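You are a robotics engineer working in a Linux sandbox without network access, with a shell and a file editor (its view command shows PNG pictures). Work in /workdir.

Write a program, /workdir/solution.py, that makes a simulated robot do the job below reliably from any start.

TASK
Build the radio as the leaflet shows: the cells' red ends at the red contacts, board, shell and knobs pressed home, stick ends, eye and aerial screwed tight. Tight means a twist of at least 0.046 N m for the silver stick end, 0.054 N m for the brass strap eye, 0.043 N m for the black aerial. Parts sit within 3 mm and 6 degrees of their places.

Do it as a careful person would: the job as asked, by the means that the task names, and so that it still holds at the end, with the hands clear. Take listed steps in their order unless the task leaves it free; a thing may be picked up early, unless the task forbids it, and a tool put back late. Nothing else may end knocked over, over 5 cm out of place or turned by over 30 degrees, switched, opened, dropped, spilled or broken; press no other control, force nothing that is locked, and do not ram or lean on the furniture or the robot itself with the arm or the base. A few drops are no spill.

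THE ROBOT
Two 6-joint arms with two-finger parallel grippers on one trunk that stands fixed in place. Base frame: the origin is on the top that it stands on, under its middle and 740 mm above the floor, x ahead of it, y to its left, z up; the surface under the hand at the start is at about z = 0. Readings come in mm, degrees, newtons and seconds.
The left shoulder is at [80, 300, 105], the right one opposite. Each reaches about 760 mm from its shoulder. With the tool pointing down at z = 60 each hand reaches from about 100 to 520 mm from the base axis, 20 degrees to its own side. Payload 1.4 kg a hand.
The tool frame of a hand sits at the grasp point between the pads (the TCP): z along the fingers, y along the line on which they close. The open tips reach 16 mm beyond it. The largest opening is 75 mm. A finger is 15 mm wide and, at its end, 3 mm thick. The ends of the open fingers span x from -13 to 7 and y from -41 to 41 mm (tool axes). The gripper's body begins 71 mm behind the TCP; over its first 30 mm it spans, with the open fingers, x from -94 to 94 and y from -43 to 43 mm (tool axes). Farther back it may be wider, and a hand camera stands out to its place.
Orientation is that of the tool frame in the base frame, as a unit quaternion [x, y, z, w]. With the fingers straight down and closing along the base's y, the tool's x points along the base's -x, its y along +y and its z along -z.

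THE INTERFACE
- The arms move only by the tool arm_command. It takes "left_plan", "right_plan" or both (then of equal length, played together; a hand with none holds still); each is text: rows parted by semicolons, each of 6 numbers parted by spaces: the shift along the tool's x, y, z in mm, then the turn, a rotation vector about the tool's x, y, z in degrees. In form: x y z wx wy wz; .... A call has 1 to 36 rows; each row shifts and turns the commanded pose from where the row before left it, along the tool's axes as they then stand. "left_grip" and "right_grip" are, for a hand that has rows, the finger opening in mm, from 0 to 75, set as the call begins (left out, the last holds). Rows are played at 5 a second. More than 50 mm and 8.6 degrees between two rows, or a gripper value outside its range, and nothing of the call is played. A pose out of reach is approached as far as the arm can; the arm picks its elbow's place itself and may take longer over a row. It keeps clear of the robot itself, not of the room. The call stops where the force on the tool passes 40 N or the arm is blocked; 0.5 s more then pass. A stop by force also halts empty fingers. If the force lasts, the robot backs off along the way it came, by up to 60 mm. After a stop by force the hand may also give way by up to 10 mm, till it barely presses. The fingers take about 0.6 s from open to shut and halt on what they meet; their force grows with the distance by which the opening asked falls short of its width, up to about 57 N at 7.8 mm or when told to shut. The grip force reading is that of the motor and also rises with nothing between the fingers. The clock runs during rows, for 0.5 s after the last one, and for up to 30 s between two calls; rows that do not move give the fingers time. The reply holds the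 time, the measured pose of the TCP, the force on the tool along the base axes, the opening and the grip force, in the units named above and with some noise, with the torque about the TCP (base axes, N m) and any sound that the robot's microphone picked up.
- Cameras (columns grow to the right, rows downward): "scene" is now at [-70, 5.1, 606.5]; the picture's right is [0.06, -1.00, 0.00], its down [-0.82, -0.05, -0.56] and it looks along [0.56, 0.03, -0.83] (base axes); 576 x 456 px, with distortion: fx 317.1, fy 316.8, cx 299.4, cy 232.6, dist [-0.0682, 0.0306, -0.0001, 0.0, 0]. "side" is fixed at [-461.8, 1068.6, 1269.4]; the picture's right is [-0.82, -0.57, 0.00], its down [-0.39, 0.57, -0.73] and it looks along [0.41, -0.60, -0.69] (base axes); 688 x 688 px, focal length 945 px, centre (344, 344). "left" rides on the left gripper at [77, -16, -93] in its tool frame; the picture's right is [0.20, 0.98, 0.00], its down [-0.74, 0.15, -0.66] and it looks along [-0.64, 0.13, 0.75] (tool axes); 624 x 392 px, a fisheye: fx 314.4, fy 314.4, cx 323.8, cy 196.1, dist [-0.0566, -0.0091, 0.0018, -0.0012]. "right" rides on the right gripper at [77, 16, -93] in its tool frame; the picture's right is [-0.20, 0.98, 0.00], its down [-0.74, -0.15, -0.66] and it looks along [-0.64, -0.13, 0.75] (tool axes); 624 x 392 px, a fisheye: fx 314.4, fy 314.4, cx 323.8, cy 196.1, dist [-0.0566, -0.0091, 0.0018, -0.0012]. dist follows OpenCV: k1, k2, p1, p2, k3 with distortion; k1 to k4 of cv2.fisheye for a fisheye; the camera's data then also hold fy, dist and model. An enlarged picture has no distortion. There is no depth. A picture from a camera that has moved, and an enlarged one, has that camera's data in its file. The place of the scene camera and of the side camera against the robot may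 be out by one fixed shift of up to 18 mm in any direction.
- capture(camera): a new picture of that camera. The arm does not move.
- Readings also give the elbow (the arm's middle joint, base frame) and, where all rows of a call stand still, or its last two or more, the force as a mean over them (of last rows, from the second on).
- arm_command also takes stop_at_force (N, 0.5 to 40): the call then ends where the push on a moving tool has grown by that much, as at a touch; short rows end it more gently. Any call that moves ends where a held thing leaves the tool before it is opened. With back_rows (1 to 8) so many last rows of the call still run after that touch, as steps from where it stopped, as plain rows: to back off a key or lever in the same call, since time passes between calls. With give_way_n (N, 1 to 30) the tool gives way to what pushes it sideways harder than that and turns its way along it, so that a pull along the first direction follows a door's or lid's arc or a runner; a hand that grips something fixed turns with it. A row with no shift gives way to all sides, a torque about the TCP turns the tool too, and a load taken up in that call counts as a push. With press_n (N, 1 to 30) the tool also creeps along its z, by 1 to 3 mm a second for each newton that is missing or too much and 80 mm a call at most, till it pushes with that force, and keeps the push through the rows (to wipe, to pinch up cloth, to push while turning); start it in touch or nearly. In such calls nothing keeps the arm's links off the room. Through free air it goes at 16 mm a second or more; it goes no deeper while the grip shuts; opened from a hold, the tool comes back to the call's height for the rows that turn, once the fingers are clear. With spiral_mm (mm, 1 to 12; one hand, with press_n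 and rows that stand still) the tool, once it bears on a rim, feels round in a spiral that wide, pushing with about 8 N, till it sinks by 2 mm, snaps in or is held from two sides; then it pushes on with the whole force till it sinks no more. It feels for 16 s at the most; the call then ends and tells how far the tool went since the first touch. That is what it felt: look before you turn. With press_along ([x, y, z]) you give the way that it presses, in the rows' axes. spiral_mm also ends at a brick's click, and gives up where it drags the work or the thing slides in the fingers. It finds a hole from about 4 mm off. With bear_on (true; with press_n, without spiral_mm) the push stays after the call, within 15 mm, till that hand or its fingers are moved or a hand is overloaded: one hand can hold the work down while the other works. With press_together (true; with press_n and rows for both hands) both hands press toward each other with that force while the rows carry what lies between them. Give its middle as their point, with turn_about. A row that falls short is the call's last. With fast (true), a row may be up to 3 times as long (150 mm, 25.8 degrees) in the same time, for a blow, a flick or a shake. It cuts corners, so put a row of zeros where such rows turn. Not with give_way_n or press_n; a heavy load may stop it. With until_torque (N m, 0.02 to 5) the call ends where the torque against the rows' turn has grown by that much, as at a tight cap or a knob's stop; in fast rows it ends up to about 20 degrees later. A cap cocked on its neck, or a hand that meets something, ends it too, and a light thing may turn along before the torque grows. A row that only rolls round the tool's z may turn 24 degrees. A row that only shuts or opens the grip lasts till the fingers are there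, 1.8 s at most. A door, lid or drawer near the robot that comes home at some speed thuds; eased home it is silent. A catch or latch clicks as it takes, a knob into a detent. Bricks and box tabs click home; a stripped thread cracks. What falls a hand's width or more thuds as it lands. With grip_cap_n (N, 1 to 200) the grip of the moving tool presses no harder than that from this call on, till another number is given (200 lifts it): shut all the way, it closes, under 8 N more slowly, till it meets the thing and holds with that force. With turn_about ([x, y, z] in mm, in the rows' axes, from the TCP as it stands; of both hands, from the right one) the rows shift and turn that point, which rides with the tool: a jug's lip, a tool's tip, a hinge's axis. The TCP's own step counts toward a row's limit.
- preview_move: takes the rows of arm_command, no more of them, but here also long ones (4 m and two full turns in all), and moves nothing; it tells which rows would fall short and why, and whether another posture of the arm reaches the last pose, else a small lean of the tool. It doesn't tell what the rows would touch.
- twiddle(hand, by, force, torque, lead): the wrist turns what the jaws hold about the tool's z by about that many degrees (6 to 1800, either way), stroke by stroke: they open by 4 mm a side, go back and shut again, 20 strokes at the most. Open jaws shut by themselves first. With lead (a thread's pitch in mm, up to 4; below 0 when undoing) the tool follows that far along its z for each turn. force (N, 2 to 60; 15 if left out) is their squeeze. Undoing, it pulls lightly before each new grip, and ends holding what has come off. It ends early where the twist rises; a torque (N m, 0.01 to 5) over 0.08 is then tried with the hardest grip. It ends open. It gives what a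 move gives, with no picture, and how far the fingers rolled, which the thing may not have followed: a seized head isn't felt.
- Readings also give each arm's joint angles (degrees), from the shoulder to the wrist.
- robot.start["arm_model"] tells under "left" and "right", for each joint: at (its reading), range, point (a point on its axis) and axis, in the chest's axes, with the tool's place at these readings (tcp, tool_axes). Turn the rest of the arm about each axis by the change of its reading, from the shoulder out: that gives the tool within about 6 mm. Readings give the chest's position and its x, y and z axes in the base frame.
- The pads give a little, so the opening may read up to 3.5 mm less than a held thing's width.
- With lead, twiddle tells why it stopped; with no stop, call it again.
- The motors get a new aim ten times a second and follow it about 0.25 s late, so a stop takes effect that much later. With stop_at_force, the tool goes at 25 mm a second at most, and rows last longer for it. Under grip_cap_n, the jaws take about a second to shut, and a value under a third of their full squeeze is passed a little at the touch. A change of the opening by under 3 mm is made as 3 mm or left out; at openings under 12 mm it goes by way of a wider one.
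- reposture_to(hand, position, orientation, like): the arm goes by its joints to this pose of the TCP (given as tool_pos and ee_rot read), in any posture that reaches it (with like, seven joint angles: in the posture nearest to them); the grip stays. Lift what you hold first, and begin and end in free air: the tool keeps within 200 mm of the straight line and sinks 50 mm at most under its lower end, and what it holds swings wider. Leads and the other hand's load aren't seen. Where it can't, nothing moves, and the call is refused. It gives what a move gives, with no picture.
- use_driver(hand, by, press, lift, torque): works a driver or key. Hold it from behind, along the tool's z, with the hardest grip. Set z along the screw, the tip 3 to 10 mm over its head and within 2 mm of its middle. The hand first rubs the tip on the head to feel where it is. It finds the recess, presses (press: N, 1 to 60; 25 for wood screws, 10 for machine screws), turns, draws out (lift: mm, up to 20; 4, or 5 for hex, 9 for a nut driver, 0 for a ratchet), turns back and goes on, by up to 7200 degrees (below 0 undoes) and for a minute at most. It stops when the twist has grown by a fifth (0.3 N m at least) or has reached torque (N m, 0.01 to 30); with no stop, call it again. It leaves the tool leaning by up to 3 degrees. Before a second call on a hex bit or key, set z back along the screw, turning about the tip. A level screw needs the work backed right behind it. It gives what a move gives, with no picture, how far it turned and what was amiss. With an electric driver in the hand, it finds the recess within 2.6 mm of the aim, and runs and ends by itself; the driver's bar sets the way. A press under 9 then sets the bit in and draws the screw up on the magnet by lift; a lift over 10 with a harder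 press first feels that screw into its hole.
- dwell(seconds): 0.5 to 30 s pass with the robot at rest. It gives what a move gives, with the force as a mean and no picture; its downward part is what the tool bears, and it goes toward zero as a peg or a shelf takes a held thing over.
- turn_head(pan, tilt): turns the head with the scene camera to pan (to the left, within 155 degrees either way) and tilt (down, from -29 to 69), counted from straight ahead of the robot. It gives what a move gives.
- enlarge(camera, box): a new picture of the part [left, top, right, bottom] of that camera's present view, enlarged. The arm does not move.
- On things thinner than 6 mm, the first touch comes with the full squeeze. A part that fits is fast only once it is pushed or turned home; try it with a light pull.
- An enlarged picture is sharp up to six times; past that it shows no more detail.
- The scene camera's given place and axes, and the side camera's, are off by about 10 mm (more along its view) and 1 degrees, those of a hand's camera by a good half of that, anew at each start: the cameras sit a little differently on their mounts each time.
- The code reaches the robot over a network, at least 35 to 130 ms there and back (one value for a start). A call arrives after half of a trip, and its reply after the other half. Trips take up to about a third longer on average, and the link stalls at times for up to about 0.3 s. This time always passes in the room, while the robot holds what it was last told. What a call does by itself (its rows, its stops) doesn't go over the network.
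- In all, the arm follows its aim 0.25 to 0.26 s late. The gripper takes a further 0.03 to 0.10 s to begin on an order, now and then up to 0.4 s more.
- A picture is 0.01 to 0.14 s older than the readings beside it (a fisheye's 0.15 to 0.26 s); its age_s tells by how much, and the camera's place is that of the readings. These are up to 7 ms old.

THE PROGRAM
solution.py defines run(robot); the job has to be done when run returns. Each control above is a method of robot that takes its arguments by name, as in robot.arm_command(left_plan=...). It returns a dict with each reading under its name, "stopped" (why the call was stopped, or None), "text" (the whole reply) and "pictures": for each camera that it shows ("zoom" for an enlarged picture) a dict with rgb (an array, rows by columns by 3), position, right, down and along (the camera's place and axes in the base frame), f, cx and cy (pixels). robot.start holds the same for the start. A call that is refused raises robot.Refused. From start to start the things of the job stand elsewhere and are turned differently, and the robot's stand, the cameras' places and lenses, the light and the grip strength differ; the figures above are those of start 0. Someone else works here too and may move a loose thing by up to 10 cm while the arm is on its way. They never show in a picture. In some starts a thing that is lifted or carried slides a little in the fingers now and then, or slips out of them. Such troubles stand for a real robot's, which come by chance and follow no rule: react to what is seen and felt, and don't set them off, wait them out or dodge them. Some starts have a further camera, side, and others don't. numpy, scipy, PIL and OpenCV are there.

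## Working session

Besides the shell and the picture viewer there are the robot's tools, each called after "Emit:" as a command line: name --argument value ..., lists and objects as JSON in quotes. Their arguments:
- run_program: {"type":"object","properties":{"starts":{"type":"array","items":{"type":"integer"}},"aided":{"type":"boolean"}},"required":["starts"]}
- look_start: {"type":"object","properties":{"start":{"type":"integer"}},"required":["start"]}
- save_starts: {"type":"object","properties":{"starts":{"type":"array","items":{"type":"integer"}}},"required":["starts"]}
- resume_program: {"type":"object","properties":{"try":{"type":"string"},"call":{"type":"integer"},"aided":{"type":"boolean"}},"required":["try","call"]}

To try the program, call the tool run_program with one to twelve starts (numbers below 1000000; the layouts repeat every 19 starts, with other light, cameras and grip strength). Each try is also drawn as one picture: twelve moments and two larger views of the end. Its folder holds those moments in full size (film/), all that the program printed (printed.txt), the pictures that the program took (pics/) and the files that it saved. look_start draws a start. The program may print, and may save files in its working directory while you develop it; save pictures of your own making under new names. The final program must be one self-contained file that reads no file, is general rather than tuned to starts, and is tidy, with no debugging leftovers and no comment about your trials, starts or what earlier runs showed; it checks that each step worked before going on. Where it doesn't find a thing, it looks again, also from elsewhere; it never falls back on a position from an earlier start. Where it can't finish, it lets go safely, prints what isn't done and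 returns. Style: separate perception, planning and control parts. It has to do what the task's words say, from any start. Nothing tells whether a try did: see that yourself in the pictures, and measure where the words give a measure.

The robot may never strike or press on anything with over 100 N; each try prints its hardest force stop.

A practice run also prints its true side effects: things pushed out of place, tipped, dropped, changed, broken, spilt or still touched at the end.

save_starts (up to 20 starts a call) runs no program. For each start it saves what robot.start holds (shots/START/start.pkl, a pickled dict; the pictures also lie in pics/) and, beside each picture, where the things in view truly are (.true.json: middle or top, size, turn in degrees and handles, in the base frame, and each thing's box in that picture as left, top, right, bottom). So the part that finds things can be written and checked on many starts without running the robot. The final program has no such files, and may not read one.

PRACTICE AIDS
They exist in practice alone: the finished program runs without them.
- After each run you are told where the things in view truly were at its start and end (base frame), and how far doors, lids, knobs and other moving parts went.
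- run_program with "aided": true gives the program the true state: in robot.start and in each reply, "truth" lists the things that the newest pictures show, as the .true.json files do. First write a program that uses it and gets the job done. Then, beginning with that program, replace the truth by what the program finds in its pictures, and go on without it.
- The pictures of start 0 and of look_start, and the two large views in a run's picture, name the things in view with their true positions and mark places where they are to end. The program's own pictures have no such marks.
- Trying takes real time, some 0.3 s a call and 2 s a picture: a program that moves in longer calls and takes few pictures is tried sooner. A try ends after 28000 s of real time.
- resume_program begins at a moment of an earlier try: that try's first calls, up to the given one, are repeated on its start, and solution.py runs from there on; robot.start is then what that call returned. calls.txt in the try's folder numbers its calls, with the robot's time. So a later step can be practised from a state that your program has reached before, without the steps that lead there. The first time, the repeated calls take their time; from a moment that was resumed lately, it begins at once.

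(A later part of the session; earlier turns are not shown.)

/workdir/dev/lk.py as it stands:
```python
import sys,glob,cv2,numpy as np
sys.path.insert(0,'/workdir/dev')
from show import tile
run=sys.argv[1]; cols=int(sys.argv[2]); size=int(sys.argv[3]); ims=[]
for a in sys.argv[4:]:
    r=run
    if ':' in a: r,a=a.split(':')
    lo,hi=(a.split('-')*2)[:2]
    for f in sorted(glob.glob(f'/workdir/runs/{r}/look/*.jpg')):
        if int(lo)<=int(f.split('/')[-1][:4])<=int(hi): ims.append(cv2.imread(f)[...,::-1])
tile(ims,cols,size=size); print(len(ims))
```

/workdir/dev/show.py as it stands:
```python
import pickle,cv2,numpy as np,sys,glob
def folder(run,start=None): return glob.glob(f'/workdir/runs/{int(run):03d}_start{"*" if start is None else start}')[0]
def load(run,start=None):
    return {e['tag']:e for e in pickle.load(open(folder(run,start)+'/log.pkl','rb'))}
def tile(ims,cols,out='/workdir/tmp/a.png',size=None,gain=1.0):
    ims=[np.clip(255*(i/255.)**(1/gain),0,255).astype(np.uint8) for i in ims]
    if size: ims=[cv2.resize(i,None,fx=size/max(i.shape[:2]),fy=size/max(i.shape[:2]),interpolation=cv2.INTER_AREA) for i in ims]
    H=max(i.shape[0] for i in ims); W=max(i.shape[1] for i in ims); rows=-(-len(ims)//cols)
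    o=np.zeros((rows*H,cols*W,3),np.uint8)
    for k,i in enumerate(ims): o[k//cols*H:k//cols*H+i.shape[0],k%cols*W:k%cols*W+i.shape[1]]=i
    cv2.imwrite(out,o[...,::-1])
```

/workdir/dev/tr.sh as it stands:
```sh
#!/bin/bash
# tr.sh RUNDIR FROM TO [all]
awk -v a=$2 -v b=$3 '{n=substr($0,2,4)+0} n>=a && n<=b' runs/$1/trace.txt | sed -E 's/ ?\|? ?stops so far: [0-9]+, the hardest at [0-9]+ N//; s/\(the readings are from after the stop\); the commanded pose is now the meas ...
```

```bash
cd /workdir; cat dev/lib.py | head -80; cat dev/hooks.py 2>/dev/null | head -5; ls dev
```

```text
import glob,sys,os
sys.path.insert(0,'/workdir/dev')
for _f in sorted(glob.glob('/workdir/src/*.py')): exec(compile(open(_f).read(),_f,'exec'))
from show import load,tile
np.set_printoptions(precision=2,suppress=True,linewidth=170)
def overlay(pic,items,gain=1.4,up=1,hiders=()):
    im=np.clip(255*(pic.rgb/255.)**(1/gain),0,255).astype(np.uint8)
    if up!=1: im=cv2.resize(im,None,fx=up,fy=up,interpolation=cv2.INTER_CUBIC)
    for k,(sh,T) in enumerate(items):
        o=Outline(pic,sh,T,hiders,limit=9000)
        for p in o.pixels: cv2.circle(im,tuple(np.round(((p+.5)*up-.5)*16).astype(int)),10,[(255,0,255),(0,255,255),(255,255,0),(255,0,0)][k%4],-1,cv2.LINE_AA,4)
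    return im
def rectify(pic,T,z,half=(100,90),res=8,centre=(0,0)):
    u=np.arange(-half[0]*res,half[0]*res)/res+centre[0]; v=-np.arange(-half[1]*res,half[1]*res)/res+centre[1]
    U,V=np.meshgrid(u,v); px=pic.project(apply(T,np.stack([U,V,U*0+z],-1)))
    return pic.sample(pic.rgb,px)
def grid(im,half,res,centre=(0,0),step=10,gain=1.5):
    im=np.clip(255*(im/255.)**(1/gain),0,255).astype(np.uint8); o=im.copy()
    for a in range(-200,201,step):
        x=int((a-centre[0]+half[0])*res); y=int((half[1]-a+centre[1])*res)
        cv2.line(o,(x,0),(x,9999),(255,255,0),1); cv2.line(o,(0,y),(9999,y),(255,255,0),1)
    o=cv2.addWeighted(im,.75,o,.25,0)
    for a in range(-200,201,step):
        x=int((a-centre[0]+half[0])*res); y=int((half[1]-a+centre[1])*res)
        cv2.putText(o,str(a),(x+1,12),0,.4,(255,255,255)); cv2.putText(o,str(a),(1,y-2),0,.4,(255,255,255))
    return o
def bundle(pics,poses,model,p,free,hiders=None,group=None,reaches=(2,1.5,1,.7,.5),sig=1.0,prior=None,verbose=True,args=None,priors=None,exp=None):
    """joint fit of shape parameters and one pose per picture"""
    p=dict(p); p0=dict(p); poses=list(poses); n=len(free); exp=exp or list(poses); args=args or [()]*len(pics); group=group or list(range(len(pics)))
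    for reach in reaches:
        M={a:(model(p,*a),[model({**p,k:p[k]+1e-3},*a) for k in free]) for a in set(args)}
        outs=[]; S=[]
        for i,pic in enumerate(pics):
            sh,pert=M[args[i]]; T=poses[group[i]]; o=Outline(pic,sh,T,hiders[i] if hiders else (),limit=3000).search(reach); eye=apply(inverse(T),pic.eye); outs.append(o)
            base=sh.edges_from(eye)[0]; D=[]
            for q in pert:
                e=q.edges_from(eye)[0]; D.append((e-base)[o.chosen]/1e-3 if e.shape==base.shape else 0*o.points)
            S.append(np.array(D))
        dp=np.zeros(n); P0=[o.points.copy() for o in outs]
        for spread in reach*np.array([.5,.35,.25,.2,.15,.15]):
            N=n+6*len(poses); H=np.zeros((N,N)); g=np.zeros(N)
            H[:n,:n]=np.eye(n)/sig**2; g[:n]=-(np.array([p[k]-p0[k] for k in free])+dp)/sig**2
            for i,o in enumerate(outs):
                Si=S[i]; o.points=P0[i]+np.tensordot(dp,Si,1); i=group[i]; m,J=o.misses(poses[i]); v=o.votes(m,spread); v/=v.sum(1,keepdims=True)+.25; v*=(o.spacing/5/o.blur(max(spread/2,.12))**2)[:,None]
                JJ=np.c_[np.einsum('knj,nj->nk',Si,J[:,:3]),J]; ix=np.r_[np.arange(n),n+6*i+np.arange(6)]
                H[np.ix_(ix,ix)]+=(JJ.T*v.sum(1))@JJ; g[ix]+=JJ.T@(v*m).sum(1)
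                Pr=(priors[i] if priors else belief(exp[i],*(prior or (8,4))))/group.count(i); H[np.ix_(ix[n:],ix[n:])]+=Pr; g[ix[n:]]-=Pr@step_between(exp[i],poses[i])
            d=np.linalg.solve(H,g); dp+=d[:n]; poses=[stepped(T,d[n+6*i:n+6*i+6]) for i,T in enumerate(poses)]
        for k,v in zip(free,dp): p[k]+=v
    sd=np.sqrt(np.diag(np.linalg.inv(H)))[:n]
    if verbose:
        print('  '.join(f'{k}={p[k]:.2f}({s:.2f})' for k,s in zip(free,sd)))
        print('support',np.array([o.votes(o.misses(T)[0],.25).max(1).mean() for o,T in zip(outs,[poses[g] for g in group])]))
    return p,poses
def kind_named(name): return [k for k in LEAFLET_ORDER if k.name in name][0]
def crop(pic,items,size=300,gain=1.4,pad=.58,centre=None,r=None,hiders=()):
    if centre is None:
        px=pic.project(apply(items[0][1],items[0][0].corners())); c=(px.min(0)+px.max(0))/2; r=np.ptp(px,axis=0).max()*pad
    else: c=pic.project(centre); r=r*pic.scale(centre)
    k=size/2/r; im=np.clip(255*(pic.rgb/255.)**(1/gain),0,255).astype(np.uint8)
    out=cv2.warpAffine(im,np.array([[k,0,size/2-k*c[0]],[0,k,size/2-k*c[1]]]),(size,size),flags=cv2.INTER_CUBIC)
    for j,(sh,T) in enumerate(items):
        o=Outline(pic,sh,T,hiders,limit=9000)
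        for p in (o.pixels-c)*k+size/2: cv2.circle(out,tuple(np.round(p*16).astype(int)),7,[(255,0,255),(0,255,255),(255,255,0)][j%3],-1,cv2.LINE_AA,4)
    return out
def label(im,text):
    for i,t in enumerate(text.split('\n')): cv2.putText(im,t,(2,12+13*i),0,.42,(0,0,0),3); cv2.putText(im,t,(2,12+13*i),0,.42,(255,255,0))
    return im

import pickle
def kept(path):
    d=pickle.load(open(path,'rb')); rgb=cv2.imdecode(d['jpg'],1); pic=Picture(dict(rgb=rgb,f=d['f'],cx=d['centre'][0],cy=d['centre'][1]),d['T']); pic.tool=d['tool']; pic.read=d['read']; d['pic']=pic
    return d
def bench_of(d):
    b=Bench([Arm('left'),Arm('right')],d['radio'])
    for p,(n,T,s) in zip(b.parts,d['parts']): p.T,p.seat=T,s
    return b
def kept_hand(f):
    d=kept(f); side=0 if norm(d['tool'][:3,3]-Arm('left').forward(d['read'])[:3,3])<40 else 1
    d['pic'].hiders=[(finger_shape(round(2*d['widths'][side])/2),d['tool'],-.4)]; d['bench']=bench_of(d); return d
for _n in ('find_bench','calibrate','line_up','take','set_down','insert','carry_over','aim','enter','survey','hunt','make_way','press_home','start_thread','tighten','push_down','fasten','finish','check','recover','stand_clear'):
    if hasattr(Builder,_n): traced(Builder,_n)
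@after(G,'find_radio')
def _(r,pic,guess,*a): note('radio fit',round(r.support,2),step_between(guess,r.T)); shot(pic,[(BACK,r.T)],f'radio {r.support:.2f}',pic.hiders); keep('radio',pic,fit=(r.T,r.support,r.information))
@after(G,'find_fingers')
aid.py
build.py
cam.py
e1.py
e2.py
e3.py
e4.py
e5.py
ed.py
exp_base.py
fake.py
harness.py
hooks.py
kin.py
lib.py
lk.py
pics.py
pm.py
show.py
tr.sh
truth.py
views.py
x1.py
x2.py
x3.py
x4.py
x5.py
x6.py
```

```bash
cd /workdir; grep -n "radio seen off\|MISS" dev/hooks.py | cut -c1-330; W=170 dev/tr.sh 025_start98 573 600 all | grep -v held | head -50
```

```text
33:    note('radio seen off by',apply(r@inverse(b.bench.radio),point)-point,step_between(b.bench.radio,r)[3:],'' if r is not b.bench.radio else 'NOFIT'); STATE['radio']=r
44:    a,h=r; k=b.load.part.kind; note('MISS',k.name,(a-h)[:3,3],turn_vector(a[:3,:3]@h[:3,:3].T))
[ 573 816.7] radio seen off by [ 0.16 0.65 -0.11] [ 0. -0.01 0.35] 
[ 573 816.7] MISS front shell [-1.44 0.13 8.38] [ 0.4 0.75 -0.29]
[ 574 818.3] . l arm_com 2 [211.3 190.46 64.18] F [-0.6, 1.0, -2.1] w 36.5 45.2 
[ 575 819.3] . l arm_com 2 [212.49 189.87 64.43] F [0.2, -0.4, -0.8] w 36.5 44.3 
[ 576 819.3] radio seen off by [-0.63 1.32 -0.02] [-0.04 0.03 -0.56] 
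[ 576 819.3] MISS front shell [ 1.2 -1.04 9.06] [0.11 0.23 0.86]
[ 577 820.9] . l arm_com 2 [212.18 191.13 63.91] F [0.5, -0.9, -2.6] w 36.5 45.3 
[ 578 820.9] radio seen off by [1.23 0.31 0.09] [ 0.01 -0.05 0.61] 
[ 578 820.9] MISS front shell [-1.01 0.45 8.33] [ 0.23 0.39 -1.1 ]
[ 579 822.5] . l arm_com 2 [213.37 190.31 63.74] F [-2.1, 0.7, -2.7] w 36.5 44.6 
[ 580 823.5] . l arm_com 2 [212.69 189.56 64.11] F [0.2, -0.4, -0.7] w 36.5 44.8 
[ 581 824.6] . l arm_com 2 [212.69 189.37 64.01] F [0.2, 0.2, -1.5] w 36.5 45.5 
[ 582 825.6] . l arm_com 2 [212.61 188.79 63.83] F [-0.7, 0.1, -1.5] w 36.5 45.1 
[ 583 825.6] radio seen off by [-0.76 1.79 -0.04] [ 0. 0.11 -0.58] 
[ 583 825.6] MISS front shell [ 2. -1.43 8.45] [-0.28 0.26 1.49]
[ 584 827.2] . l arm_com 2 [212.99 189.35 64.31] F [0.9, -1.3, -1.9] w 36.5 45.5 
[ 585 828.3] . l arm_com 2 [212.49 190.12 64.35] F [-1.7, 1.1, -2.9] w 36.5 45.3 
[ 586 829.3] . l arm_com 2 [211.98 191.09 64.65] F [-1.9, 1.0, -1.2] w 36.5 44.8 
[ 587 829.3] radio seen off by [0.59 0.53 0.23] [ 0.05 -0.05 0.72] 
[ 587 829.3] MISS front shell [-0.48 0.65 8.53] [ 0.28 0.82 -1.18]
[ 588 830.9] . l arm_com 2 [213.37 190.3 64.55] F [-0.8, -0.5, -1.8] w 36.5 44.7 
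[ 589 832.0] . l arm_com 2 [212.79 189.53 64.67] F [-1.4, 1.7, -2.0] w 36.5 45.0 
[ 590 833.0] . l arm_com 2 [212.39 188.87 64.94] F [1.2, -0.9, -0.7] w 36.5 45.3 
[ 591 833.0] radio seen off by [-0.16 1.45 0.29] [ 0.03 0.01 -0.11] 
[ 591 833.0] MISS front shell [ 1.08 -0.91 9.16] [-0.26 0.35 1.24]
[ 592 834.5] . l arm_com 2 [212.6 189.05 64.16] F [0.2, 1.2, -1.7] w 36.5 44.8 
[ 593 835.5] . l arm_com 2 [212.38 190.4 64.55] F [0.0, 1.5, -1.6] w 36.5 44.7 
[ 594 835.5] radio seen off by [0.94 0.38 0.35] [ 0.13 -0.12 0.73] 
[ 594 835.5] MISS front shell [-0.34 0.14 8.32] [ 0.17 0.91 -1.15]
[ 595 837.2] . l arm_com 2 [212.5 189.66 64.04] F [0.5, 1.0, -1.2] w 36.5 45.1 
[ 596 838.2] . l arm_com 2 [213.18 189.83 63.85] F [0.6, -1.4, -0.9] w 36.5 45.6 
[ 597 839.2] . l arm_com 2 [213.18 189.74 63.63] F [-2.0, 0.0, -3.0] w 36.5 45.1 
[ 598 840.2] . l arm_com 2 [212.52 188.32 64.03] F [2.7, -1.6, -1.0] w 36.5 44.6 
[ 599 840.2] radio seen off by [-0.24 1.52 0.02] [-0.01 0.11 -0.54] 
[ 599 840.2] MISS front shell [ 1.45 -1.57 8.68] [-0.19 0.17 1.46]
[ 600 841.9] . l arm_com 2 [212.9 189.35 64.23] F [-0.5, -0.1, -2.3] w 36.5 44.9 
```

```bash
cd /workdir; for s in 104 107 109; do echo == $s; grep -h "radio seen off\|MISS front\|SETBACK aim" runs/025_start$s/trace.txt | grep -B1 "MISS front\|SETBACK aim" | grep -v "^--" | sed 's/  */ /g' | paste - - | sed -E 's/\[ ?[0-9]+ [0-9.]+\] MISS front shell/ M/; s/radio seen off by//' | cut -c1-150 | head -17; done
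```

```text
== 104
[ 531 831.7]  [0. 0. 0.] [0. 0. 0.] NOFIT	 M [-3.6 -0.13 43.52] [-0.27 0.51 1.01]
[ 533 834.3]  [0. 0. 0.] [0. 0. 0.] NOFIT	 M [ 0.02 -1.81 21.19] [-0.48 -0.21 -0.11]
[ 535 836.5]  [ 0.49 -0.52 -0.15] [-0.06 0.12 -0.52] 	 M [-0.3 -0.03 10.05] [-0.08 -0.07 0.01]
[ 537 838.1]  [ 1.22 -0.46 -1.11] [ 0.06 -0.1 0.07] 	 M [-0.18 -0.72 11.2 ] [ 0.14 0.07 -0.6 ]
[ 540 840.6]  [ 1.44 -0.33 -0.17] [ 0.06 -0.09 -0.32] 	 M [ 0.03 -0.69 7.72] [0.09 0.03 0.21]
[ 543 843.2]  [ 1.71 -0.22 -0.94] [-0.05 0.07 -0.23] 	 M [ 0.17 -0.35 9.79] [-0.05 -0.08 0.21]
[ 553 852.6]  [ 2.18 -0.17 0.12] [-0.04 0.06 0.11] 	 M [-0.21 -0.14 8.97] [-0.48 -0.14 0.22]
[ 557 856.1]  [ 2.44 -0.33 -0.19] [-0.13 0.06 0.32] 	 M [-0.11 -0.39 9.54] [-0.65 -0.38 0.06]
[ 564 862.5]  [ 2.42 -0.57 -0.11] [-0.12 0.03 0.38] 	 M [ 0.21 -0.61 9.4 ] [-0.88 -0.26 -0.01]
[ 568 867.9]  [1.78 0.54 0.18] [-0.08 -0.06 0.15] 	 M [-0.15 0.17 6.16] [ 0.59 -0.49 -0.11]
[ 573 872.4]  [ 2.53 -0.18 -0.36] [ 0.01 -0.17 0.65] 	 M [-0.01 -0.84 11.57] [-0.11 -1.22 -0.59]
[ 584 882.8]  [ 2.23 -0.39 0.88] [-0.05 0.04 0.66] 	 M [-0.1 0.58 6.23] [-1.2 -0.42 0.45]
[ 592 890.3]  [ 1.02 -1.59 -0.22] [-0.07 0.1 2.3 ] 	 M [1.45 1.88 8.95] [-1.89 -0.64 -0.66]
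[ 594 892.1]  [3.55 0.46 0.06] [-0.14 0.15 0.22] 	 M [-2.26 -1.32 10.29] [-0.58 -0.13 2.48]
[ 603 900.5]  [3.86 0.52 0.31] [-0.04 0.05 0.13] 	 M [-0.6 -0.2 8.31] [-0.49 1.26 -0.01]
[ 612 909.0]  [2.75 1.97 0.79] [-0.06 0.21 -1.13] 	 M [ 1.17 -1.42 8. ] [-0.93 1.28 1.47]
[ 622 918.6]  [3.55 0.05 0.03] [-0. -0.12 0.14] 	 M [-0.16 2.04 9.26] [-0.49 1.39 -1.52]
== 107
[ 506 786.8]  [0. 0. 0.] [0. 0. 0.] NOFIT	 M [ 1.92 -0.11 40.05] [-0.38 0.01 0.68]
[ 508 789.2]  [0. 0. 0.] [0. 0. 0.] NOFIT	 M [-1.65 -0.97 18.71] [-0.13 0.1 0.05]
[ 510 791.2]  [ 0.33 -0.44 0.76] [ 0.07 -0.03 0.21] 	 M [-1.29 0.03 9.34] [ 0.29 0.12 -0.21]
[ 513 793.8]  [ 1.06 -0.69 -0.1 ] [-0.03 0.03 0.23] 	 M [-0.83 -0.25 9.9 ] [ 0.14 -0.29 -0.25]
[ 516 796.2]  [ 2.38 -1.13 -0.05] [-0.1 0.13 1.15] 	 M [0.34 0.34 9.63] [-0.22 -0.61 -0.78]
[ 520 800.0]  [ 0.63 -0.43 -0.02] [0.03 0.12 0.44] 	 M [ 2.61 -2.1 10.08] [-0.8 -0.7 0.55]
[ 523 802.5]  [ 0.02 0.64 -0.87] [-0.19 0.08 0.58] 	 M [ 0.43 -2.65 10.74] [-0.45 -0.83 0.24]
[ 526 805.1]  [-0.68 -0.39 0.35] [0.06 0.13 0.28] 	 M [0.57 0.64 7.76] [ 0.12 -0.16 0.65]
[ 529 807.6]  [ 1.23 -1.43 0.02] [-0.07 -0.09 0.67] 	 M [-2.14 1.11 9.13] [ 0.16 -0.32 -0.32]
[ 532 810.1]  [-0.48 -0.15 -0.2 ] [-0.13 0.15 -0.45] 	 M [ 1.92 -2.24 10.45] [-0.51 -0.64 0.82]
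[ 535 812.6]  [ 0.12 -0.23 -0.03] [-0.02 0.2 0.16] 	 M [ 0.09 -0.96 8.72] [ 0.13 -0.17 -0.84]
[ 539 816.2]  [-0.34 -0.87 0.76] [-0.01 -0.06 0.63] 	 M [0.44 0.74 7.33] [ 0.31 -0.06 -0.18]
[ 543 819.6]  [ 1.14 -1.06 -0.44] [-0.1 0.2 0.42] 	 M [-0.98 -0.36 10.35] [-0.4 -0.62 0. ]
[ 548 824.0]  [-0.15 0.21 -1.05] [-0.18 0.16 -0.17] 	 M [ 2.22 -1.62 9.11] [-0.51 -0.76 0.99]
[ 553 828.5]  [ 0.82 -0.08 0.97] [ 0.08 -0.03 0.68] 	 M [-0.69 -0.06 6.79] [ 0.42 0.03 -0.58]
[ 556 831.0]  [ 1.9 -0.55 -0.1 ] [-0.1 0.1 0.72] 	 M [-1.12 0.02 9.85] [-0.13 -0.52 -0.62]
[ 558 833.5] SETBACK aim the front shell does not come to rest over its seat	[ 595 881.9]  [0. 0. 0.] [0. 0. 0.] NOFIT
== 109
[ 563 923.5]  [-0. 0. 0.] [0. 0. 0.] NOFIT	 M [-4.23 2.76 41.16] [-0.06 0.41 0.49]
[ 565 926.1]  [ 0.13 -0.37 -0. ] [0. 0. 0.47] 	 M [ 0.43 -0.96 19.39] [-0.28 0.03 -0.24]
[ 567 928.3]  [ 1.26 -0.22 -0.07] [-0.05 -0.01 0.37] 	 M [-0.52 -0.51 11.14] [-0.2 -0.16 -0.22]
[ 569 929.8]  [ 0.03 0.66 -0.79] [-0.16 -0.05 -1.55] 	 M [ 1.44 -1.64 9.48] [-0.01 -0.27 1.6 ]
[ 572 932.1]  [0.9 0.07 0.52] [ 0.13 -0.15 -0.46] 	 M [-0.5 0.03 7.64] [ 0.57 0.43 -1.14]
[ 577 936.6]  [ 1.16 -0.14 -0.02] [-0.03 -0.04 -0.28] 	 M [ 0.88 -0.36 10.41] [-0.19 -0.46 -0.37]
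[ 580 939.1]  [ 0.03 -0.81 -0.38] [-0.07 0.07 -0.13] 	 M [ 1.7 -0.03 9.56] [-0.23 -0.25 -0.61]
[ 584 942.6]  [ 1.07 -0.7 -0.55] [-0.08 0.02 -0.4 ] 	 M [-0.92 -0.52 10.19] [ 0.07 -0.19 -0.33]
[ 588 946.1]  [ 1.22 -0.68 -0.68] [-0.1 0.06 -0.32] 	 M [-0.19 -0.67 9.96] [ 0.1 -0.43 -0.31]
[ 591 950.4]  [ 0.07 0.5 -0.13] [ 0.04 -0.19 -0.66] 	 M [ 0.63 -0.28 5.46] [ 1.08 -0.92 -0.02]
[ 593 952.1]  [-0.17 -0.89 -0.44] [-0.1 -0.01 0.26] 	 M [ 0.71 0.46 11.89] [ 0.92 -0.91 -1.07]
[ 595 953.9]  [-0. 0. 0.] [0. 0. 0.] NOFIT	 M [-0.43 -1.8 11.45] [-0.01 0.16 0.24]
[ 597 955.4]  [ 1.72 -0.95 0.4 ] [ 0.09 -0.31 0.64] 	 M [-0.04 -0.23 7.89] [ 0.17 0.3 -0.19]
[ 606 963.8]  [ 1.82 -0.86 0.71] [ 0.12 -0.15 0.76] 	 M [ 0.84 -0.47 6.84] [-0.35 1.14 -0.12]
[ 613 970.2]  [ 1.22 -0.04 0.08] [-0.06 0.01 -0.6 ] 	 M [ 1.66 -1.13 8.79] [-1.09 1.01 1.76]
[ 620 976.8]  [ 1. -1.49 0.08] [ 0.04 -0.05 1.29] 	 M [2.3 1.13 8.78] [-0.9 1.43 -1.6 ]
[ 627 983.5]  [ 2.07 -1.27 -0.32] [-0.14 0.06 -0.38] 	 M [ 0.83 -1.12 9.3 ] [-0.28 -0.33 1.65]
```

```bash
cd /workdir; grep -n "^FRONT" -A8 src/c_parts.py | cut -c1-200 | head -24; W=150 dev/tr.sh 025_start104 535 595 all | grep -v "held\|radio seen" | head -70
```

```text
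244:FRONT = Kind('front shell', front_shape(), (180, 156, 0, 25), 1, [Z], [Hold((0, -59.25, 21), tuple(Y), 37.5, 3)],
245-             seats((0, 0, 12)), 'press', 6.5, spare=3, skirt=12, crown=(0, 15, 25))
246-EYE = Kind('strap eye', eye_shape(), (16, 16, 0, 11), 2, [Z, Y, X, X + Y, X - Y], [Hold((0, 0, 6), None, 16, 3.5)],
247-           seats((0, -11, 37)), 'screw', 8, 0.054)
248-KNOB = Kind('knob', knob_shape(), (17, 17, 0, 16), 0, [Z, X, -Z], [Hold((0, 0, 8), None, 17, 4)],
249-            seats((-44, 55, 38.3), (44, 55, 38.3)), 'press', 8.7, crown=(0, 0, 16))
250-STICK_END = Kind('stick end', stick_end_shape(), (12, 12, 0, 20), 0, [Z, X, -Z], [Hold((0, 0, 12), None, 12, 6)],
251-                 seats((-54, 4, 43.3), (54, 4, 43.3)), 'screw', 7.7, 0.046)
252-AERIAL = Kind('aerial', aerial_shape(), (14, 14, 0, 11), 0, [Z, X], [Hold((0, 0, 7), None, 14, 4)],
[ 535 836.5] MISS front shell [-0.3 -0.03 10.05] [-0.08 -0.07 0.01]
[ 536 838.1] . l arm_com 2 [257.97 189.29 65.16] F [-1.8, 1.4, -1.6] w 36.7 40.0 
[ 537 838.1] MISS front shell [-0.18 -0.72 11.2 ] [ 0.14 0.07 -0.6 ]
[ 538 839.6] . l arm_com 2 [258.19 188.79 63.16] F [0.4, 0.4, -0.3] w 36.7 39.9 
[ 539 840.6] . l arm_com 2 [258.5 189.19 62.65] F [-0.9, 0.1, -1.6] w 36.7 39.7 
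[ 540 840.6] MISS front shell [ 0.03 -0.69 7.72] [0.09 0.03 0.21]
[ 541 842.2] . l arm_com 2 [258.69 189.61 63.07] F [-0.8, 0.0, -2.2] w 36.7 40.1 
[ 542 843.2] . l arm_com 2 [258.88 189.5 63.95] F [-2.2, 0.5, -2.2] w 36.7 39.8 
[ 543 843.2] MISS front shell [ 0.17 -0.35 9.79] [-0.05 -0.08 0.21]
[ 544 844.7] . l arm_com 2 [258.88 189.5 63.95] F [-1.6, 0.4, -3.5] w 36.7 40.6 
[ 545 845.7] . l arm_com 2 [258.78 189.52 64.15] F [-0.9, -1.2, -1.9] w 36.7 40.4 
[ 546 846.6] . l arm_com 2 [258.57 189.53 64.66] F [1.2, -0.7, -1.0] w 36.7 40.0 
[ 547 847.6] . l arm_com 2 [258.77 189.83 64.46] F [-1.6, -0.4, -1.1] w 36.7 39.9 
[ 548 848.6] . l arm_com 2 [258.87 189.83 64.46] F [-1.3, -0.7, -0.9] w 36.7 39.9 
[ 549 849.6] . l arm_com 2 [258.87 189.63 64.26] F [-2.6, 1.5, -1.6] w 36.7 40.1 
[ 550 850.6] . l arm_com 2 [258.47 188.92 64.35] F [0.7, -1.6, -0.7] w 36.7 40.2 
[ 551 851.6] . l arm_com 2 [258.47 188.92 64.15] F [-0.9, 0.4, -0.4] w 36.7 40.3 
[ 552 852.6] . l arm_com 2 [258.47 188.81 64.15] F [-0.8, 0.2, -0.4] w 36.7 40.2 
[ 553 852.6] MISS front shell [-0.21 -0.14 8.97] [-0.48 -0.14 0.22]
[ 554 854.1] . l arm_com 2 [258.97 189.44 63.98] F [-0.2, -0.7, -2.8] w 36.7 39.7 
[ 555 855.1] . l arm_com 2 [258.97 189.44 63.98] F [-0.2, -1.0, -1.9] w 36.7 40.3 
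[ 556 856.1] . l arm_com 2 [258.76 188.52 64.26] F [-2.8, 1.0, -2.4] w 36.7 39.7 
[ 557 856.1] MISS front shell [-0.11 -0.39 9.54] [-0.65 -0.38 0.06]
[ 558 857.5] . l arm_com 2 [259.37 189.45 64.27] F [-3.6, 0.2, -1.8] w 36.7 40.5 
[ 559 858.5] . l arm_com 2 [259.27 189.13 63.97] F [0.5, -0.5, -1.3] w 36.7 39.8 
[ 560 859.5] . l arm_com 2 [259.27 189.13 63.97] F [0.2, -0.1, -1.4] w 36.7 40.1 
[ 561 860.5] . l arm_com 2 [259.27 188.94 63.86] F [-2.7, 2.2, -1.3] w 36.7 39.7 
[ 562 861.5] . l arm_com 2 [259.36 189.15 64.17] F [-0.1, -1.1, -1.1] w 36.7 40.6 
[ 563 862.5] . l arm_com 2 [259.57 189.06 64.26] F [-4.4, 1.8, -3.6] w 36.7 39.3 
[ 564 862.5] MISS front shell [ 0.21 -0.61 9.4 ] [-0.88 -0.26 -0.01]
[ 564 862.5] enter
[ 565 864.9] . l arm_com 8 {'stop_at_force': 6} [258.45 189.93 61.69] F [1.2, -1.1, 0.3] w 36.4 39.4 stopped in row 6 (left hand): the force on the to
[ 566 866.3] . l arm_com 5 {'stop_at_force': 7} [258.86 190.23 60.6 ] F [1.7, -2.1, 1.8] w 36.4 40.0 stopped in row 4 (left hand): the force on the to
[ 567 867.9] . l arm_com 4 {'stop_at_force': 9} [258.06 189.48 60.49] F [-1.7, 1.3, -0.7] w 36.4 39.9 stopped in row 4 (left hand): the force on the t
[ 568 867.9] MISS front shell [-0.15 0.17 6.16] [ 0.59 -0.49 -0.11]
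[ 569 869.5] . l arm_com 2 [258.32 189. 62.02] F [1.2, -0.7, -2.0] w 36.4 39.2 
[ 570 870.5] . l arm_com 2 [258.48 188.6 63.84] F [0.1, -0.4, -1.6] w 36.4 40.0 
[ 571 871.4] . l arm_com 2 [258.48 188.6 63.84] F [0.9, -0.5, -2.0] w 36.4 39.8 
[ 572 872.4] . l arm_com 2 [258.46 188.21 64.56] F [1.7, 0.0, -1.2] w 36.4 40.2 
[ 572 872.4] next aim [ 0.9 -0.42 -0.27] ray [ 0.42 -0.47 -0.77]
[ 572 872.4] aim 0
[ 573 872.4] MISS front shell [-0.01 -0.84 11.57] [-0.11 -1.22 -0.59]
[ 574 873.9] . l arm_com 2 [258.51 189.34 62.31] F [-2.4, 1.1, -1.6] w 36.4 39.6 
[ 575 874.9] . l arm_com 2 [258.83 189.35 61.89] F [-2.2, -0.1, -0.6] w 36.4 40.0 
[ 576 875.9] . l arm_com 2 [259.03 189.38 61.51] F [0.0, -1.9, -1.0] w 36.4 39.3 
[ 577 876.9] . l arm_com 2 [259.04 189.51 61.19] F [-1.9, -0.9, 0.6] w 36.4 39.3 
[ 578 877.9] . l arm_com 2 [259.14 189.52 61.48] F [-3.2, -0.3, -2.5] w 36.4 39.4 
[ 579 878.9] . l arm_com 2 [259.14 189.62 61.28] F [-2.9, -0.2, -1.9] w 36.4 39.3 
[ 580 879.9] . l arm_com 2 [259.14 189.72 61.18] F [-3.1, 0.0, -1.5] w 36.4 39.5 
[ 581 880.9] . l arm_com 2 [259.14 189.72 61.18] F [-2.5, -0.8, 0.0] w 36.4 39.7 
[ 582 881.9] . l arm_com 2 [259.14 189.72 61.18] F [-3.6, 0.1, 0.4] w 36.4 39.6 
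[ 583 882.8] . l arm_com 2 [259.24 189.94 61.48] F [-1.7, -2.8, -2.3] w 36.4 39.9 
[ 584 882.8] MISS front shell [-0.1 0.58 6.23] [-1.2 -0.42 0.45]
[ 585 884.4] . l arm_com 2 [259.3 189.98 63.7 ] F [-0.1, -2.0, -1.6] w 36.4 39.9 
[ 586 885.3] . l arm_com 2 [259.2 189.8 63.21] F [-1.0, -1.8, 0.8] w 36.4 39.4 
[ 587 886.3] . l arm_com 2 [259.3 189.7 63.3] F [-5.1, 0.5, -2.7] w 36.4 39.2 
[ 588 887.3] . l arm_com 2 [258.9 189.07 63.28] F [-4.2, 1.7, -0.9] w 36.4 40.1 
[ 589 888.3] . l arm_com 2 [259. 189.17 63.18] F [-5.5, 2.0, -0.3] w 36.4 39.4 
[ 590 889.3] . l arm_com 2 [259. 189.17 63.09] F [-2.0, 0.6, 1.3] w 36.4 39.6 
[ 591 890.3] . l arm_com 2 [259.21 189.38 62.99] F [-5.0, -1.0, 0.0] w 36.4 39.7 
[ 592 890.3] MISS front shell [1.45 1.88 8.95] [-1.89 -0.64 -0.66]
[ 593 892.1] . l arm_com 4 {'stop_at_force': 15} [258.1 185.78 65.07] F [-3.6, 1.6, -1.7] w 36.4 39.9 
[ 594 892.1] MISS front shell [-2.26 -1.32 10.29] [-0.58 -0.13 2.48]
[ 595 893.5] . l arm_com 2 [260.55 188.54 64.49] F [-6.5, 0.6, -1.2] w 36.4 39.9 
```

```bash
cd /workdir; export PYTHONPATH=$PYTHONPATH:/workdir/dev; python tmp/w1.py runs/025 2>&1 | grep -i "front" | cut -c1-200 | head -30
```

```text
 414 | front sh L10 (0.0,-0.6)>-/7+3/4+-/4>(0.3,-1.1,3.6 t1)
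 492 | front sh L12 (0.8,-0.9)>-/7>(0.4,-0.0,1.8 t0)
 545 | front sh L4 (0.5,-0.0)>-/7>(0.9,-0.8,2.5 t0)
 529 | front sh L8 (0.2,-0.6)>6/8+4/5+4/4>(-0.1,0.2,6.2 t1) | 12 (1.4,-1.2)>5/8+6/6+5/5>(1.1,2.8,7.1 t1)
 895 | front sh L7 (-0.1,-0.5)>5/8+6/6+4/4>(-0.7,0.5,5.5 t1) | 13 (0.9,-0.7)>5/7+6/7+4/5>(0.5,0.1,5.0 t1) | 6 (1.9,-1.7)>5/9+7/8+-/6>(-0.4,-0.2,3.8 t1)
 503 | front sh L10 (0.7,-1.0)>8/8>(0.5,-0.2,6.8 t1) | 3 (-0.0,0.3)>-/7+3/4>(-0.3,0.5,5.9 t2) | 6 (0.8,0.7)>7/7+5/5+4/4>(-0.3,1.3,4.7 t1)
 593 | front sh L3 (0.0,-1.0)>-/7>(1.5,0.6,1.7 t1)
 561 | front sh L8 (-0.2,-0.7)>8/9+5/5>(0.6,-0.3,5.5 t1)
 725 | front sh L5 (0.5,-0.6)>-/8>(-0.5,0.6,2.8 t0)
 617 | front sh L13 (0.9,-0.5)>7/9+5/6+4/4>(1.0,1.0,4.8 t1) | 11 (1.2,-1.2)>7/9+3/7+5/6>(3.7,-0.6,5.8 t1) | 6 (1.3,-1.5)>8/8>(1.5,-1.0,3.2 t1)
 432 | front sh L5 (0.6,-1.2)>6/8+4/5+-/5>(0.6,0.2,5.2 t1) | 16 (0.1,-1.8)>5/7+4/6+4/6>(0.9,-1.3,6.6 t1) | 9 (-0.6,-0.6)>7/7+-/4>(0.1,0.9,2.3 t1)
 659 | front sh L5 (0.1,-0.4)>8/8>(1.3,-1.5,4.2 t1)
 540 | front sh L3 (1.1,-0.8)>8/8+3/3+3/3>(1.2,2.3,6.5 t1)
 695 | front sh L12 (-0.4,-0.7)>-/9>(-0.7,0.2,1.8 t0)
```

```bash
cd /workdir; W=190 dev/tr.sh 025_start109 985 1050 | grep -v "radio seen" | tail -42; echo; W=190 dev/tr.sh 025_start113 800 832 | grep -v "radio seen" | tail -32
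```

```text
[1012 1525.6] held stick end 0.89 moved [-2.82 0.2 0.01] [ 0.12 0.35 -0. ] vs truth [ 0.7 -2. -1.9]
[1013 1527.2] insert 0
[1013 1527.2] carry_over 0
[1014 1531.4] aim 0
[1015 1531.4] held stick end 0.38 moved [-0. -0.06 0.07] [-0.12 -0.02 -0. ] vs truth [ 1.3 -1.5 -1.7]
[1015 1531.4] MISS stick end [-1.2 -0.77 29.53] [ 0.55 0.37 -0. ]
[1016 1533.7] . l arm_com 6 {'stop_at_force': 15} [323.46 193.89 87.22] F [0.2, -0.5, 0.8] w 10.8 40.6 
[1017 1533.7] held stick end 0.42 moved [ 0.01 0.07 -0.01] [-0.07 0.08 -0. ] vs truth [ 1.4 -0.8 -2.4]
[1017 1533.7] MISS stick end [ 1.19 0.6 11.66] [-0.19 -0.17 0. ]
[1020 1536.1] held stick end 0.4 moved [0. 0. 0.01] [-0.04 0.01 -0. ] vs truth [ 1.7 -0.6 -1.4]
[1020 1536.1] MISS stick end [-0.41 -1.03 10.61] [ 0.2 -0.1 -0. ]
[1024 1539.5] held stick end 0.41 moved [ 0. -0. 0.] [-0.04 0.01 -0. ] vs truth [ 2. -0.1 -2.3]
[1024 1539.5] MISS stick end [ 0.81 -1.03 9.19] [-0.17 -0.07 0. ]
[1028 1542.9] held stick end 0.42 moved [ 0. 0. -0.] [-0. -0.02 0. ] vs truth [ 1.6 -0.5 -1.4]
[1028 1542.9] MISS stick end [-0.2 -0.43 8.8 ] [-0.07 0.08 0. ]
[1031 1545.3] held stick end 0.42 moved [-0. -0. -0.] [-0.02 -0. -0. ] vs truth [ 1.2 -0.4 -1.7]
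[1031 1545.3] MISS stick end [ 0.68 0.72 10.36] [-0.17 0.13 0. ]
[1034 1547.7] held stick end 0.41 moved [0. 0. 0.01] [-0.02 -0.04 -0. ] vs truth [ 2.2 -0.6 -1.7]
[1034 1547.7] MISS stick end [-0.05 0.19 10.31] [-0.33 0.2 0. ]
[1034 1547.7] enter
[1035 1550.5] . l arm_com 10 {'stop_at_force': 6} [321.61 192.98 80.81] F [0.8, 0.0, 0.6] w 10.8 40.8 stopped in row 9 (left hand): the force on the tool changed by as much as was asked; the
[1036 1551.6] . l arm_com 5 {'stop_at_force': 7} [321.61 193.17 80.81] F [1.3, 0.0, 2.1] w 10.8 40.3 stopped in row 3 (left hand): the force on the tool changed by as much as was asked; the 
[1037 1553.2] . l arm_com 5 {'stop_at_force': 9} [320.69 193.2 80.57] F [-3.2, 1.2, 0.8] w 10.8 40.4 stopped in row 5 (left hand): the force on the tool changed by as much as was asked; the 
[1038 1553.2] held stick end 0.45 moved [-0. -0.01 0.02] [-0.03 -0.04 -0. ] vs truth [ 1.6 0.1 -1.9]
[1038 1553.2] MISS stick end [-1.78 0.38 4.68] [ 0.16 0.13 -0. ]
[1038 1553.2] fasten 0
[1038 1553.2] start_thread
[1039 1558.2] . l arm_com 14 {'until_torque': 0.11, 'press_n': 4} [326.05 195.87 80.42] F [0.6, -1.5, 3.5] M [0.04, 0.02, 0.07] roll -106.8 w 10.8 40.2 
[1039 1558.2] twist 112 False
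[1040 1559.9] . l arm_com 6 {'press_n': 1.5} [326.05 196.06 80.4 ] F [0.7, -0.9, 3.2] w 10.8 39.7 
[1041 1561.2] tighten stick end
[1043 1569.1] . l arm_com 1 {'grip_cap_n': 60.0, 'left_grip': 0.0} [323.64 194.5 74.84] F [-1.3, 1.7, -0.4] w 0.0 44.5 
[1044 1570.1] SETBACK tighten the stick end is not on its thread
[1044 1570.1] SETBACK fasten the stick end is not on its thread
[1044 1570.1] FAILED stick end the stick end is not on its thread
[1044 1570.1] recover 0
[1046 1572.8] survey
[1050 1579.2] STEP stick end 0
[1050 1579.2] leg None
[1050 1579.2] leg left slant 90 last False cost 56.5 take [331. 205. 67.] put [311. 428. 26.] q [ 12. 7. 111. 61. 92. 66.]
[1050 1579.2] line_up stick end 0
[1050 1579.2] leg left slant 90 last False cost 56.5 take [331. 205. 67.] put [311. 428. 26.] q [ 12. 7. 111. 61. 92. 66.]

[ 805 1265.2] MISS stick end [-0.68 -0.87 9.64] [0.26 0.52 0. ]
[ 808 1267.5] held stick end 0.27 moved [ 0. -0.02 0.11] [-0.03 0.19 -0. ] vs truth [ 2.8 -1. -1.8]
[ 808 1267.5] MISS stick end [ 0.14 -0.47 8.96] [0.14 0.44 0. ]
[ 811 1269.8] held stick end 0.27 moved [ 0. -0.02 0.12] [-0.04 0.19 -0. ] vs truth [ 2.2 -1.1 -2.2]
[ 811 1269.8] MISS stick end [ 0.69 -1.07 9.9 ] [0.07 0.08 0. ]
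[ 814 1272.1] held stick end 0.27 moved [ 0. -0.02 0.12] [-0.02 0.18 -0. ] vs truth [ 2.7 -0.7 -1.5]
[ 814 1272.1] MISS stick end [-0.37 0.36 9.9 ] [ 0.14 0.17 -0. ]
[ 816 1273.4] held stick end 0.27 moved [ 0. -0.02 0.12] [-0.03 0.19 -0. ] vs truth [ 2.3 -1.4 -2.3]
[ 816 1273.4] MISS stick end [ 0.52 0.09 10.29] [-0.02 0.06 0. ]
[ 816 1273.4] enter
[ 817 1276.0] . l arm_com 10 {'stop_at_force': 6} [265.77 146.48 78.77] F [1.5, -0.8, 1.6] w 10.6 45.3 stopped in row 9 (left hand): the force on the tool changed by as much as was asked; th
[ 818 1277.5] . l arm_com 5 {'stop_at_force': 7} [265.26 146.48 78.86] F [-1.5, 0.9, 0.9] w 10.6 44.6 stopped in row 4 (left hand): the force on the tool changed by as much as was asked; the
[ 819 1279.0] . l arm_com 5 {'stop_at_force': 9} [264.36 146.28 78.55] F [-1.4, 1.2, 0.3] w 10.6 45.8 stopped in row 5 (left hand): the force on the tool changed by as much as was asked; the
[ 820 1279.0] held stick end 0.25 moved [-0. -0.04 0.14] [-0.03 0.21 -0. ] vs truth [ 2.2 -1.6 -2.1]
[ 820 1279.0] MISS stick end [-0.65 1.83 4.32] [ 0.35 0.4 -0. ]
[ 820 1279.0] fasten 0
[ 820 1279.0] start_thread
[ 821 1285.6] . l arm_com 16 {'until_torque': 0.11, 'press_n': 4} [267.57 146.6 78.38] F [1.4, -1.5, 5.2] M [0.0, 0.0, 0.04] roll -112.1 w 10.6 45.5 
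[ 821 1285.6] twist 127 False
[ 822 1287.3] . l arm_com 6 {'press_n': 1.5} [267.37 146.41 78.49] F [-0.2, -0.8, 3.4] w 10.6 45.6 
[ 823 1288.3] tighten stick end
[ 825 1296.4] . l arm_com 1 {'grip_cap_n': 60.0, 'left_grip': 0.0} [268.18 145.83 75.67] F [0.9, 0.2, 0.6] w 0.0 40.1 
[ 826 1297.4] SETBACK tighten the stick end is not on its thread
[ 826 1297.4] SETBACK fasten the stick end is not on its thread
[ 826 1297.4] FAILED stick end the stick end is not on its thread
[ 826 1297.4] recover 0
[ 828 1300.1] survey
[ 832 1306.4] STEP stick end 0
[ 832 1306.4] leg left slant 90 last False cost 60.4 take [279. 152. 65.] put [269. 472. 26.] q [ 27. 7. 111. 62. 90. 46.]
[ 832 1306.4] leg right slant 90m last False cost 68.6 take [ 324. -227. 28.] put [ 170. -110. 28.] q [ 23. 12. 114. 55. 92. -47.]
[ 832 1306.4] line_up stick end 0
[ 832 1306.4] leg left slant 90 last False cost 60.4 take [279. 152. 65.] put [269. 472. 26.] q [ 27. 7. 111. 62. 90. 46.]
```

```bash
cd /workdir; export PYTHONPATH=$PYTHONPATH:/workdir/dev; ls runs/025_start109/look | awk -F_ '$1+0>=1005 && $1+0<=1040' | head -30; grep -n "def fit_held" -A32 src/f_find.py
```

```text
1007_260.jpg
1012_261.jpg
1015_262.jpg
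1017_263.jpg
1020_264.jpg
1024_265.jpg
1028_266.jpg
1031_267.jpg
1034_268.jpg
1038_269.jpg
309:def fit_held(picture, kind, T, tolerances):
310-    """Fits a part between the fingers, where it is expected or else where it has slid or swung to.
311-
312-    The tolerances tell how far the point at which it is held may have moved along the base's axes.
313-    """
314-    axes, hiders = picture.tool[:3, :3], [picture.hiders]
315-    held_at = apply(inverse(T) @ picture.tool, 12 * Z)
316-
317-    def fitted(start, slide, swing, reaches):
318-        fit = fit_shape([picture], kind.shape, start, belief(T, (slide, 0.5, slide), (0.5, swing, 0.5), axes=axes),
319-                        hiders, reaches, T)
320-        return fit_shape([picture], kind.shape, fit.T, belief(T, slide + 2, (0.5, swing, 0.5), axes=axes),
321-                         hiders, (1, 0.8), T)
322-
323-    firm = fitted(T, 0.8, 0.6, (3, 1.5))
324-    hinge = picture.tool @ pose(12 * Z)
325-    starts = [shifted(T, -drop * Z) for drop in (0, 5)]
326-    starts += [hinge @ pose(R=rot_y(swing)) @ inverse(hinge) @ T for swing in (-12, 12)]
327-    loose = max((fitted(start, 4, 10, (5, 2.5, 1.5)) for start in starts), key=lambda fit: fit.support)
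328-    sighting = judge(picture, kind, loose if loose.support > firm.support + 0.06 else firm, picture.hiders)
329-    sighting.T = along_sight(picture, sighting.T, held_at, hinge[:3, 3], tolerances)
330-    return sighting
331-
332-
333-def come_to_rest(kind, T, ground):
334-    """The pose into which a part that is let go at pose T will most likely settle."""
335-    upward = T[2, :3]
336-    choices = [Z, -Z, unit(upward * (1, 1, 0))] if not kind.spins else [side * axis for side in (1, -1) for axis in (X, Y, Z)]
337-    R = turn_onto(T[:3, :3] @ max(choices, key=lambda up: up @ upward), Z) @ T[:3, :3]
338-    centre = apply(T, kind.middle)
339-    return standing(kind, R, np.r_[centre[:2], ground.floor(centre)])
```

```bash
cd /workdir; export PYTHONPATH=$PYTHONPATH:/workdir/dev; python dev/lk.py 025_start109 3 480 260 261 262 265 268 269 && echo ok
```

```text
1
ok
```

View /workdir/tmp/a.png

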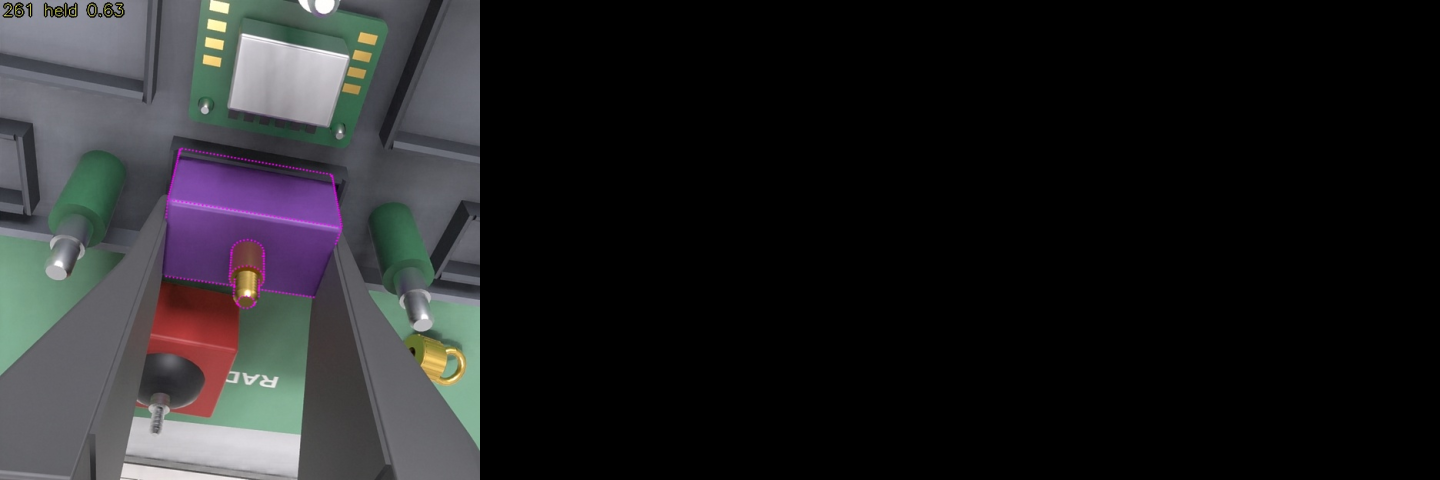

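```bash
cd /workdir; export PYTHONPATH=$PYTHONPATH:/workdir/dev; python dev/lk.py 025_start109 3 480 1007 1012 1015 1024 1034 1038 && echo ok
```

```text
6
ok
```

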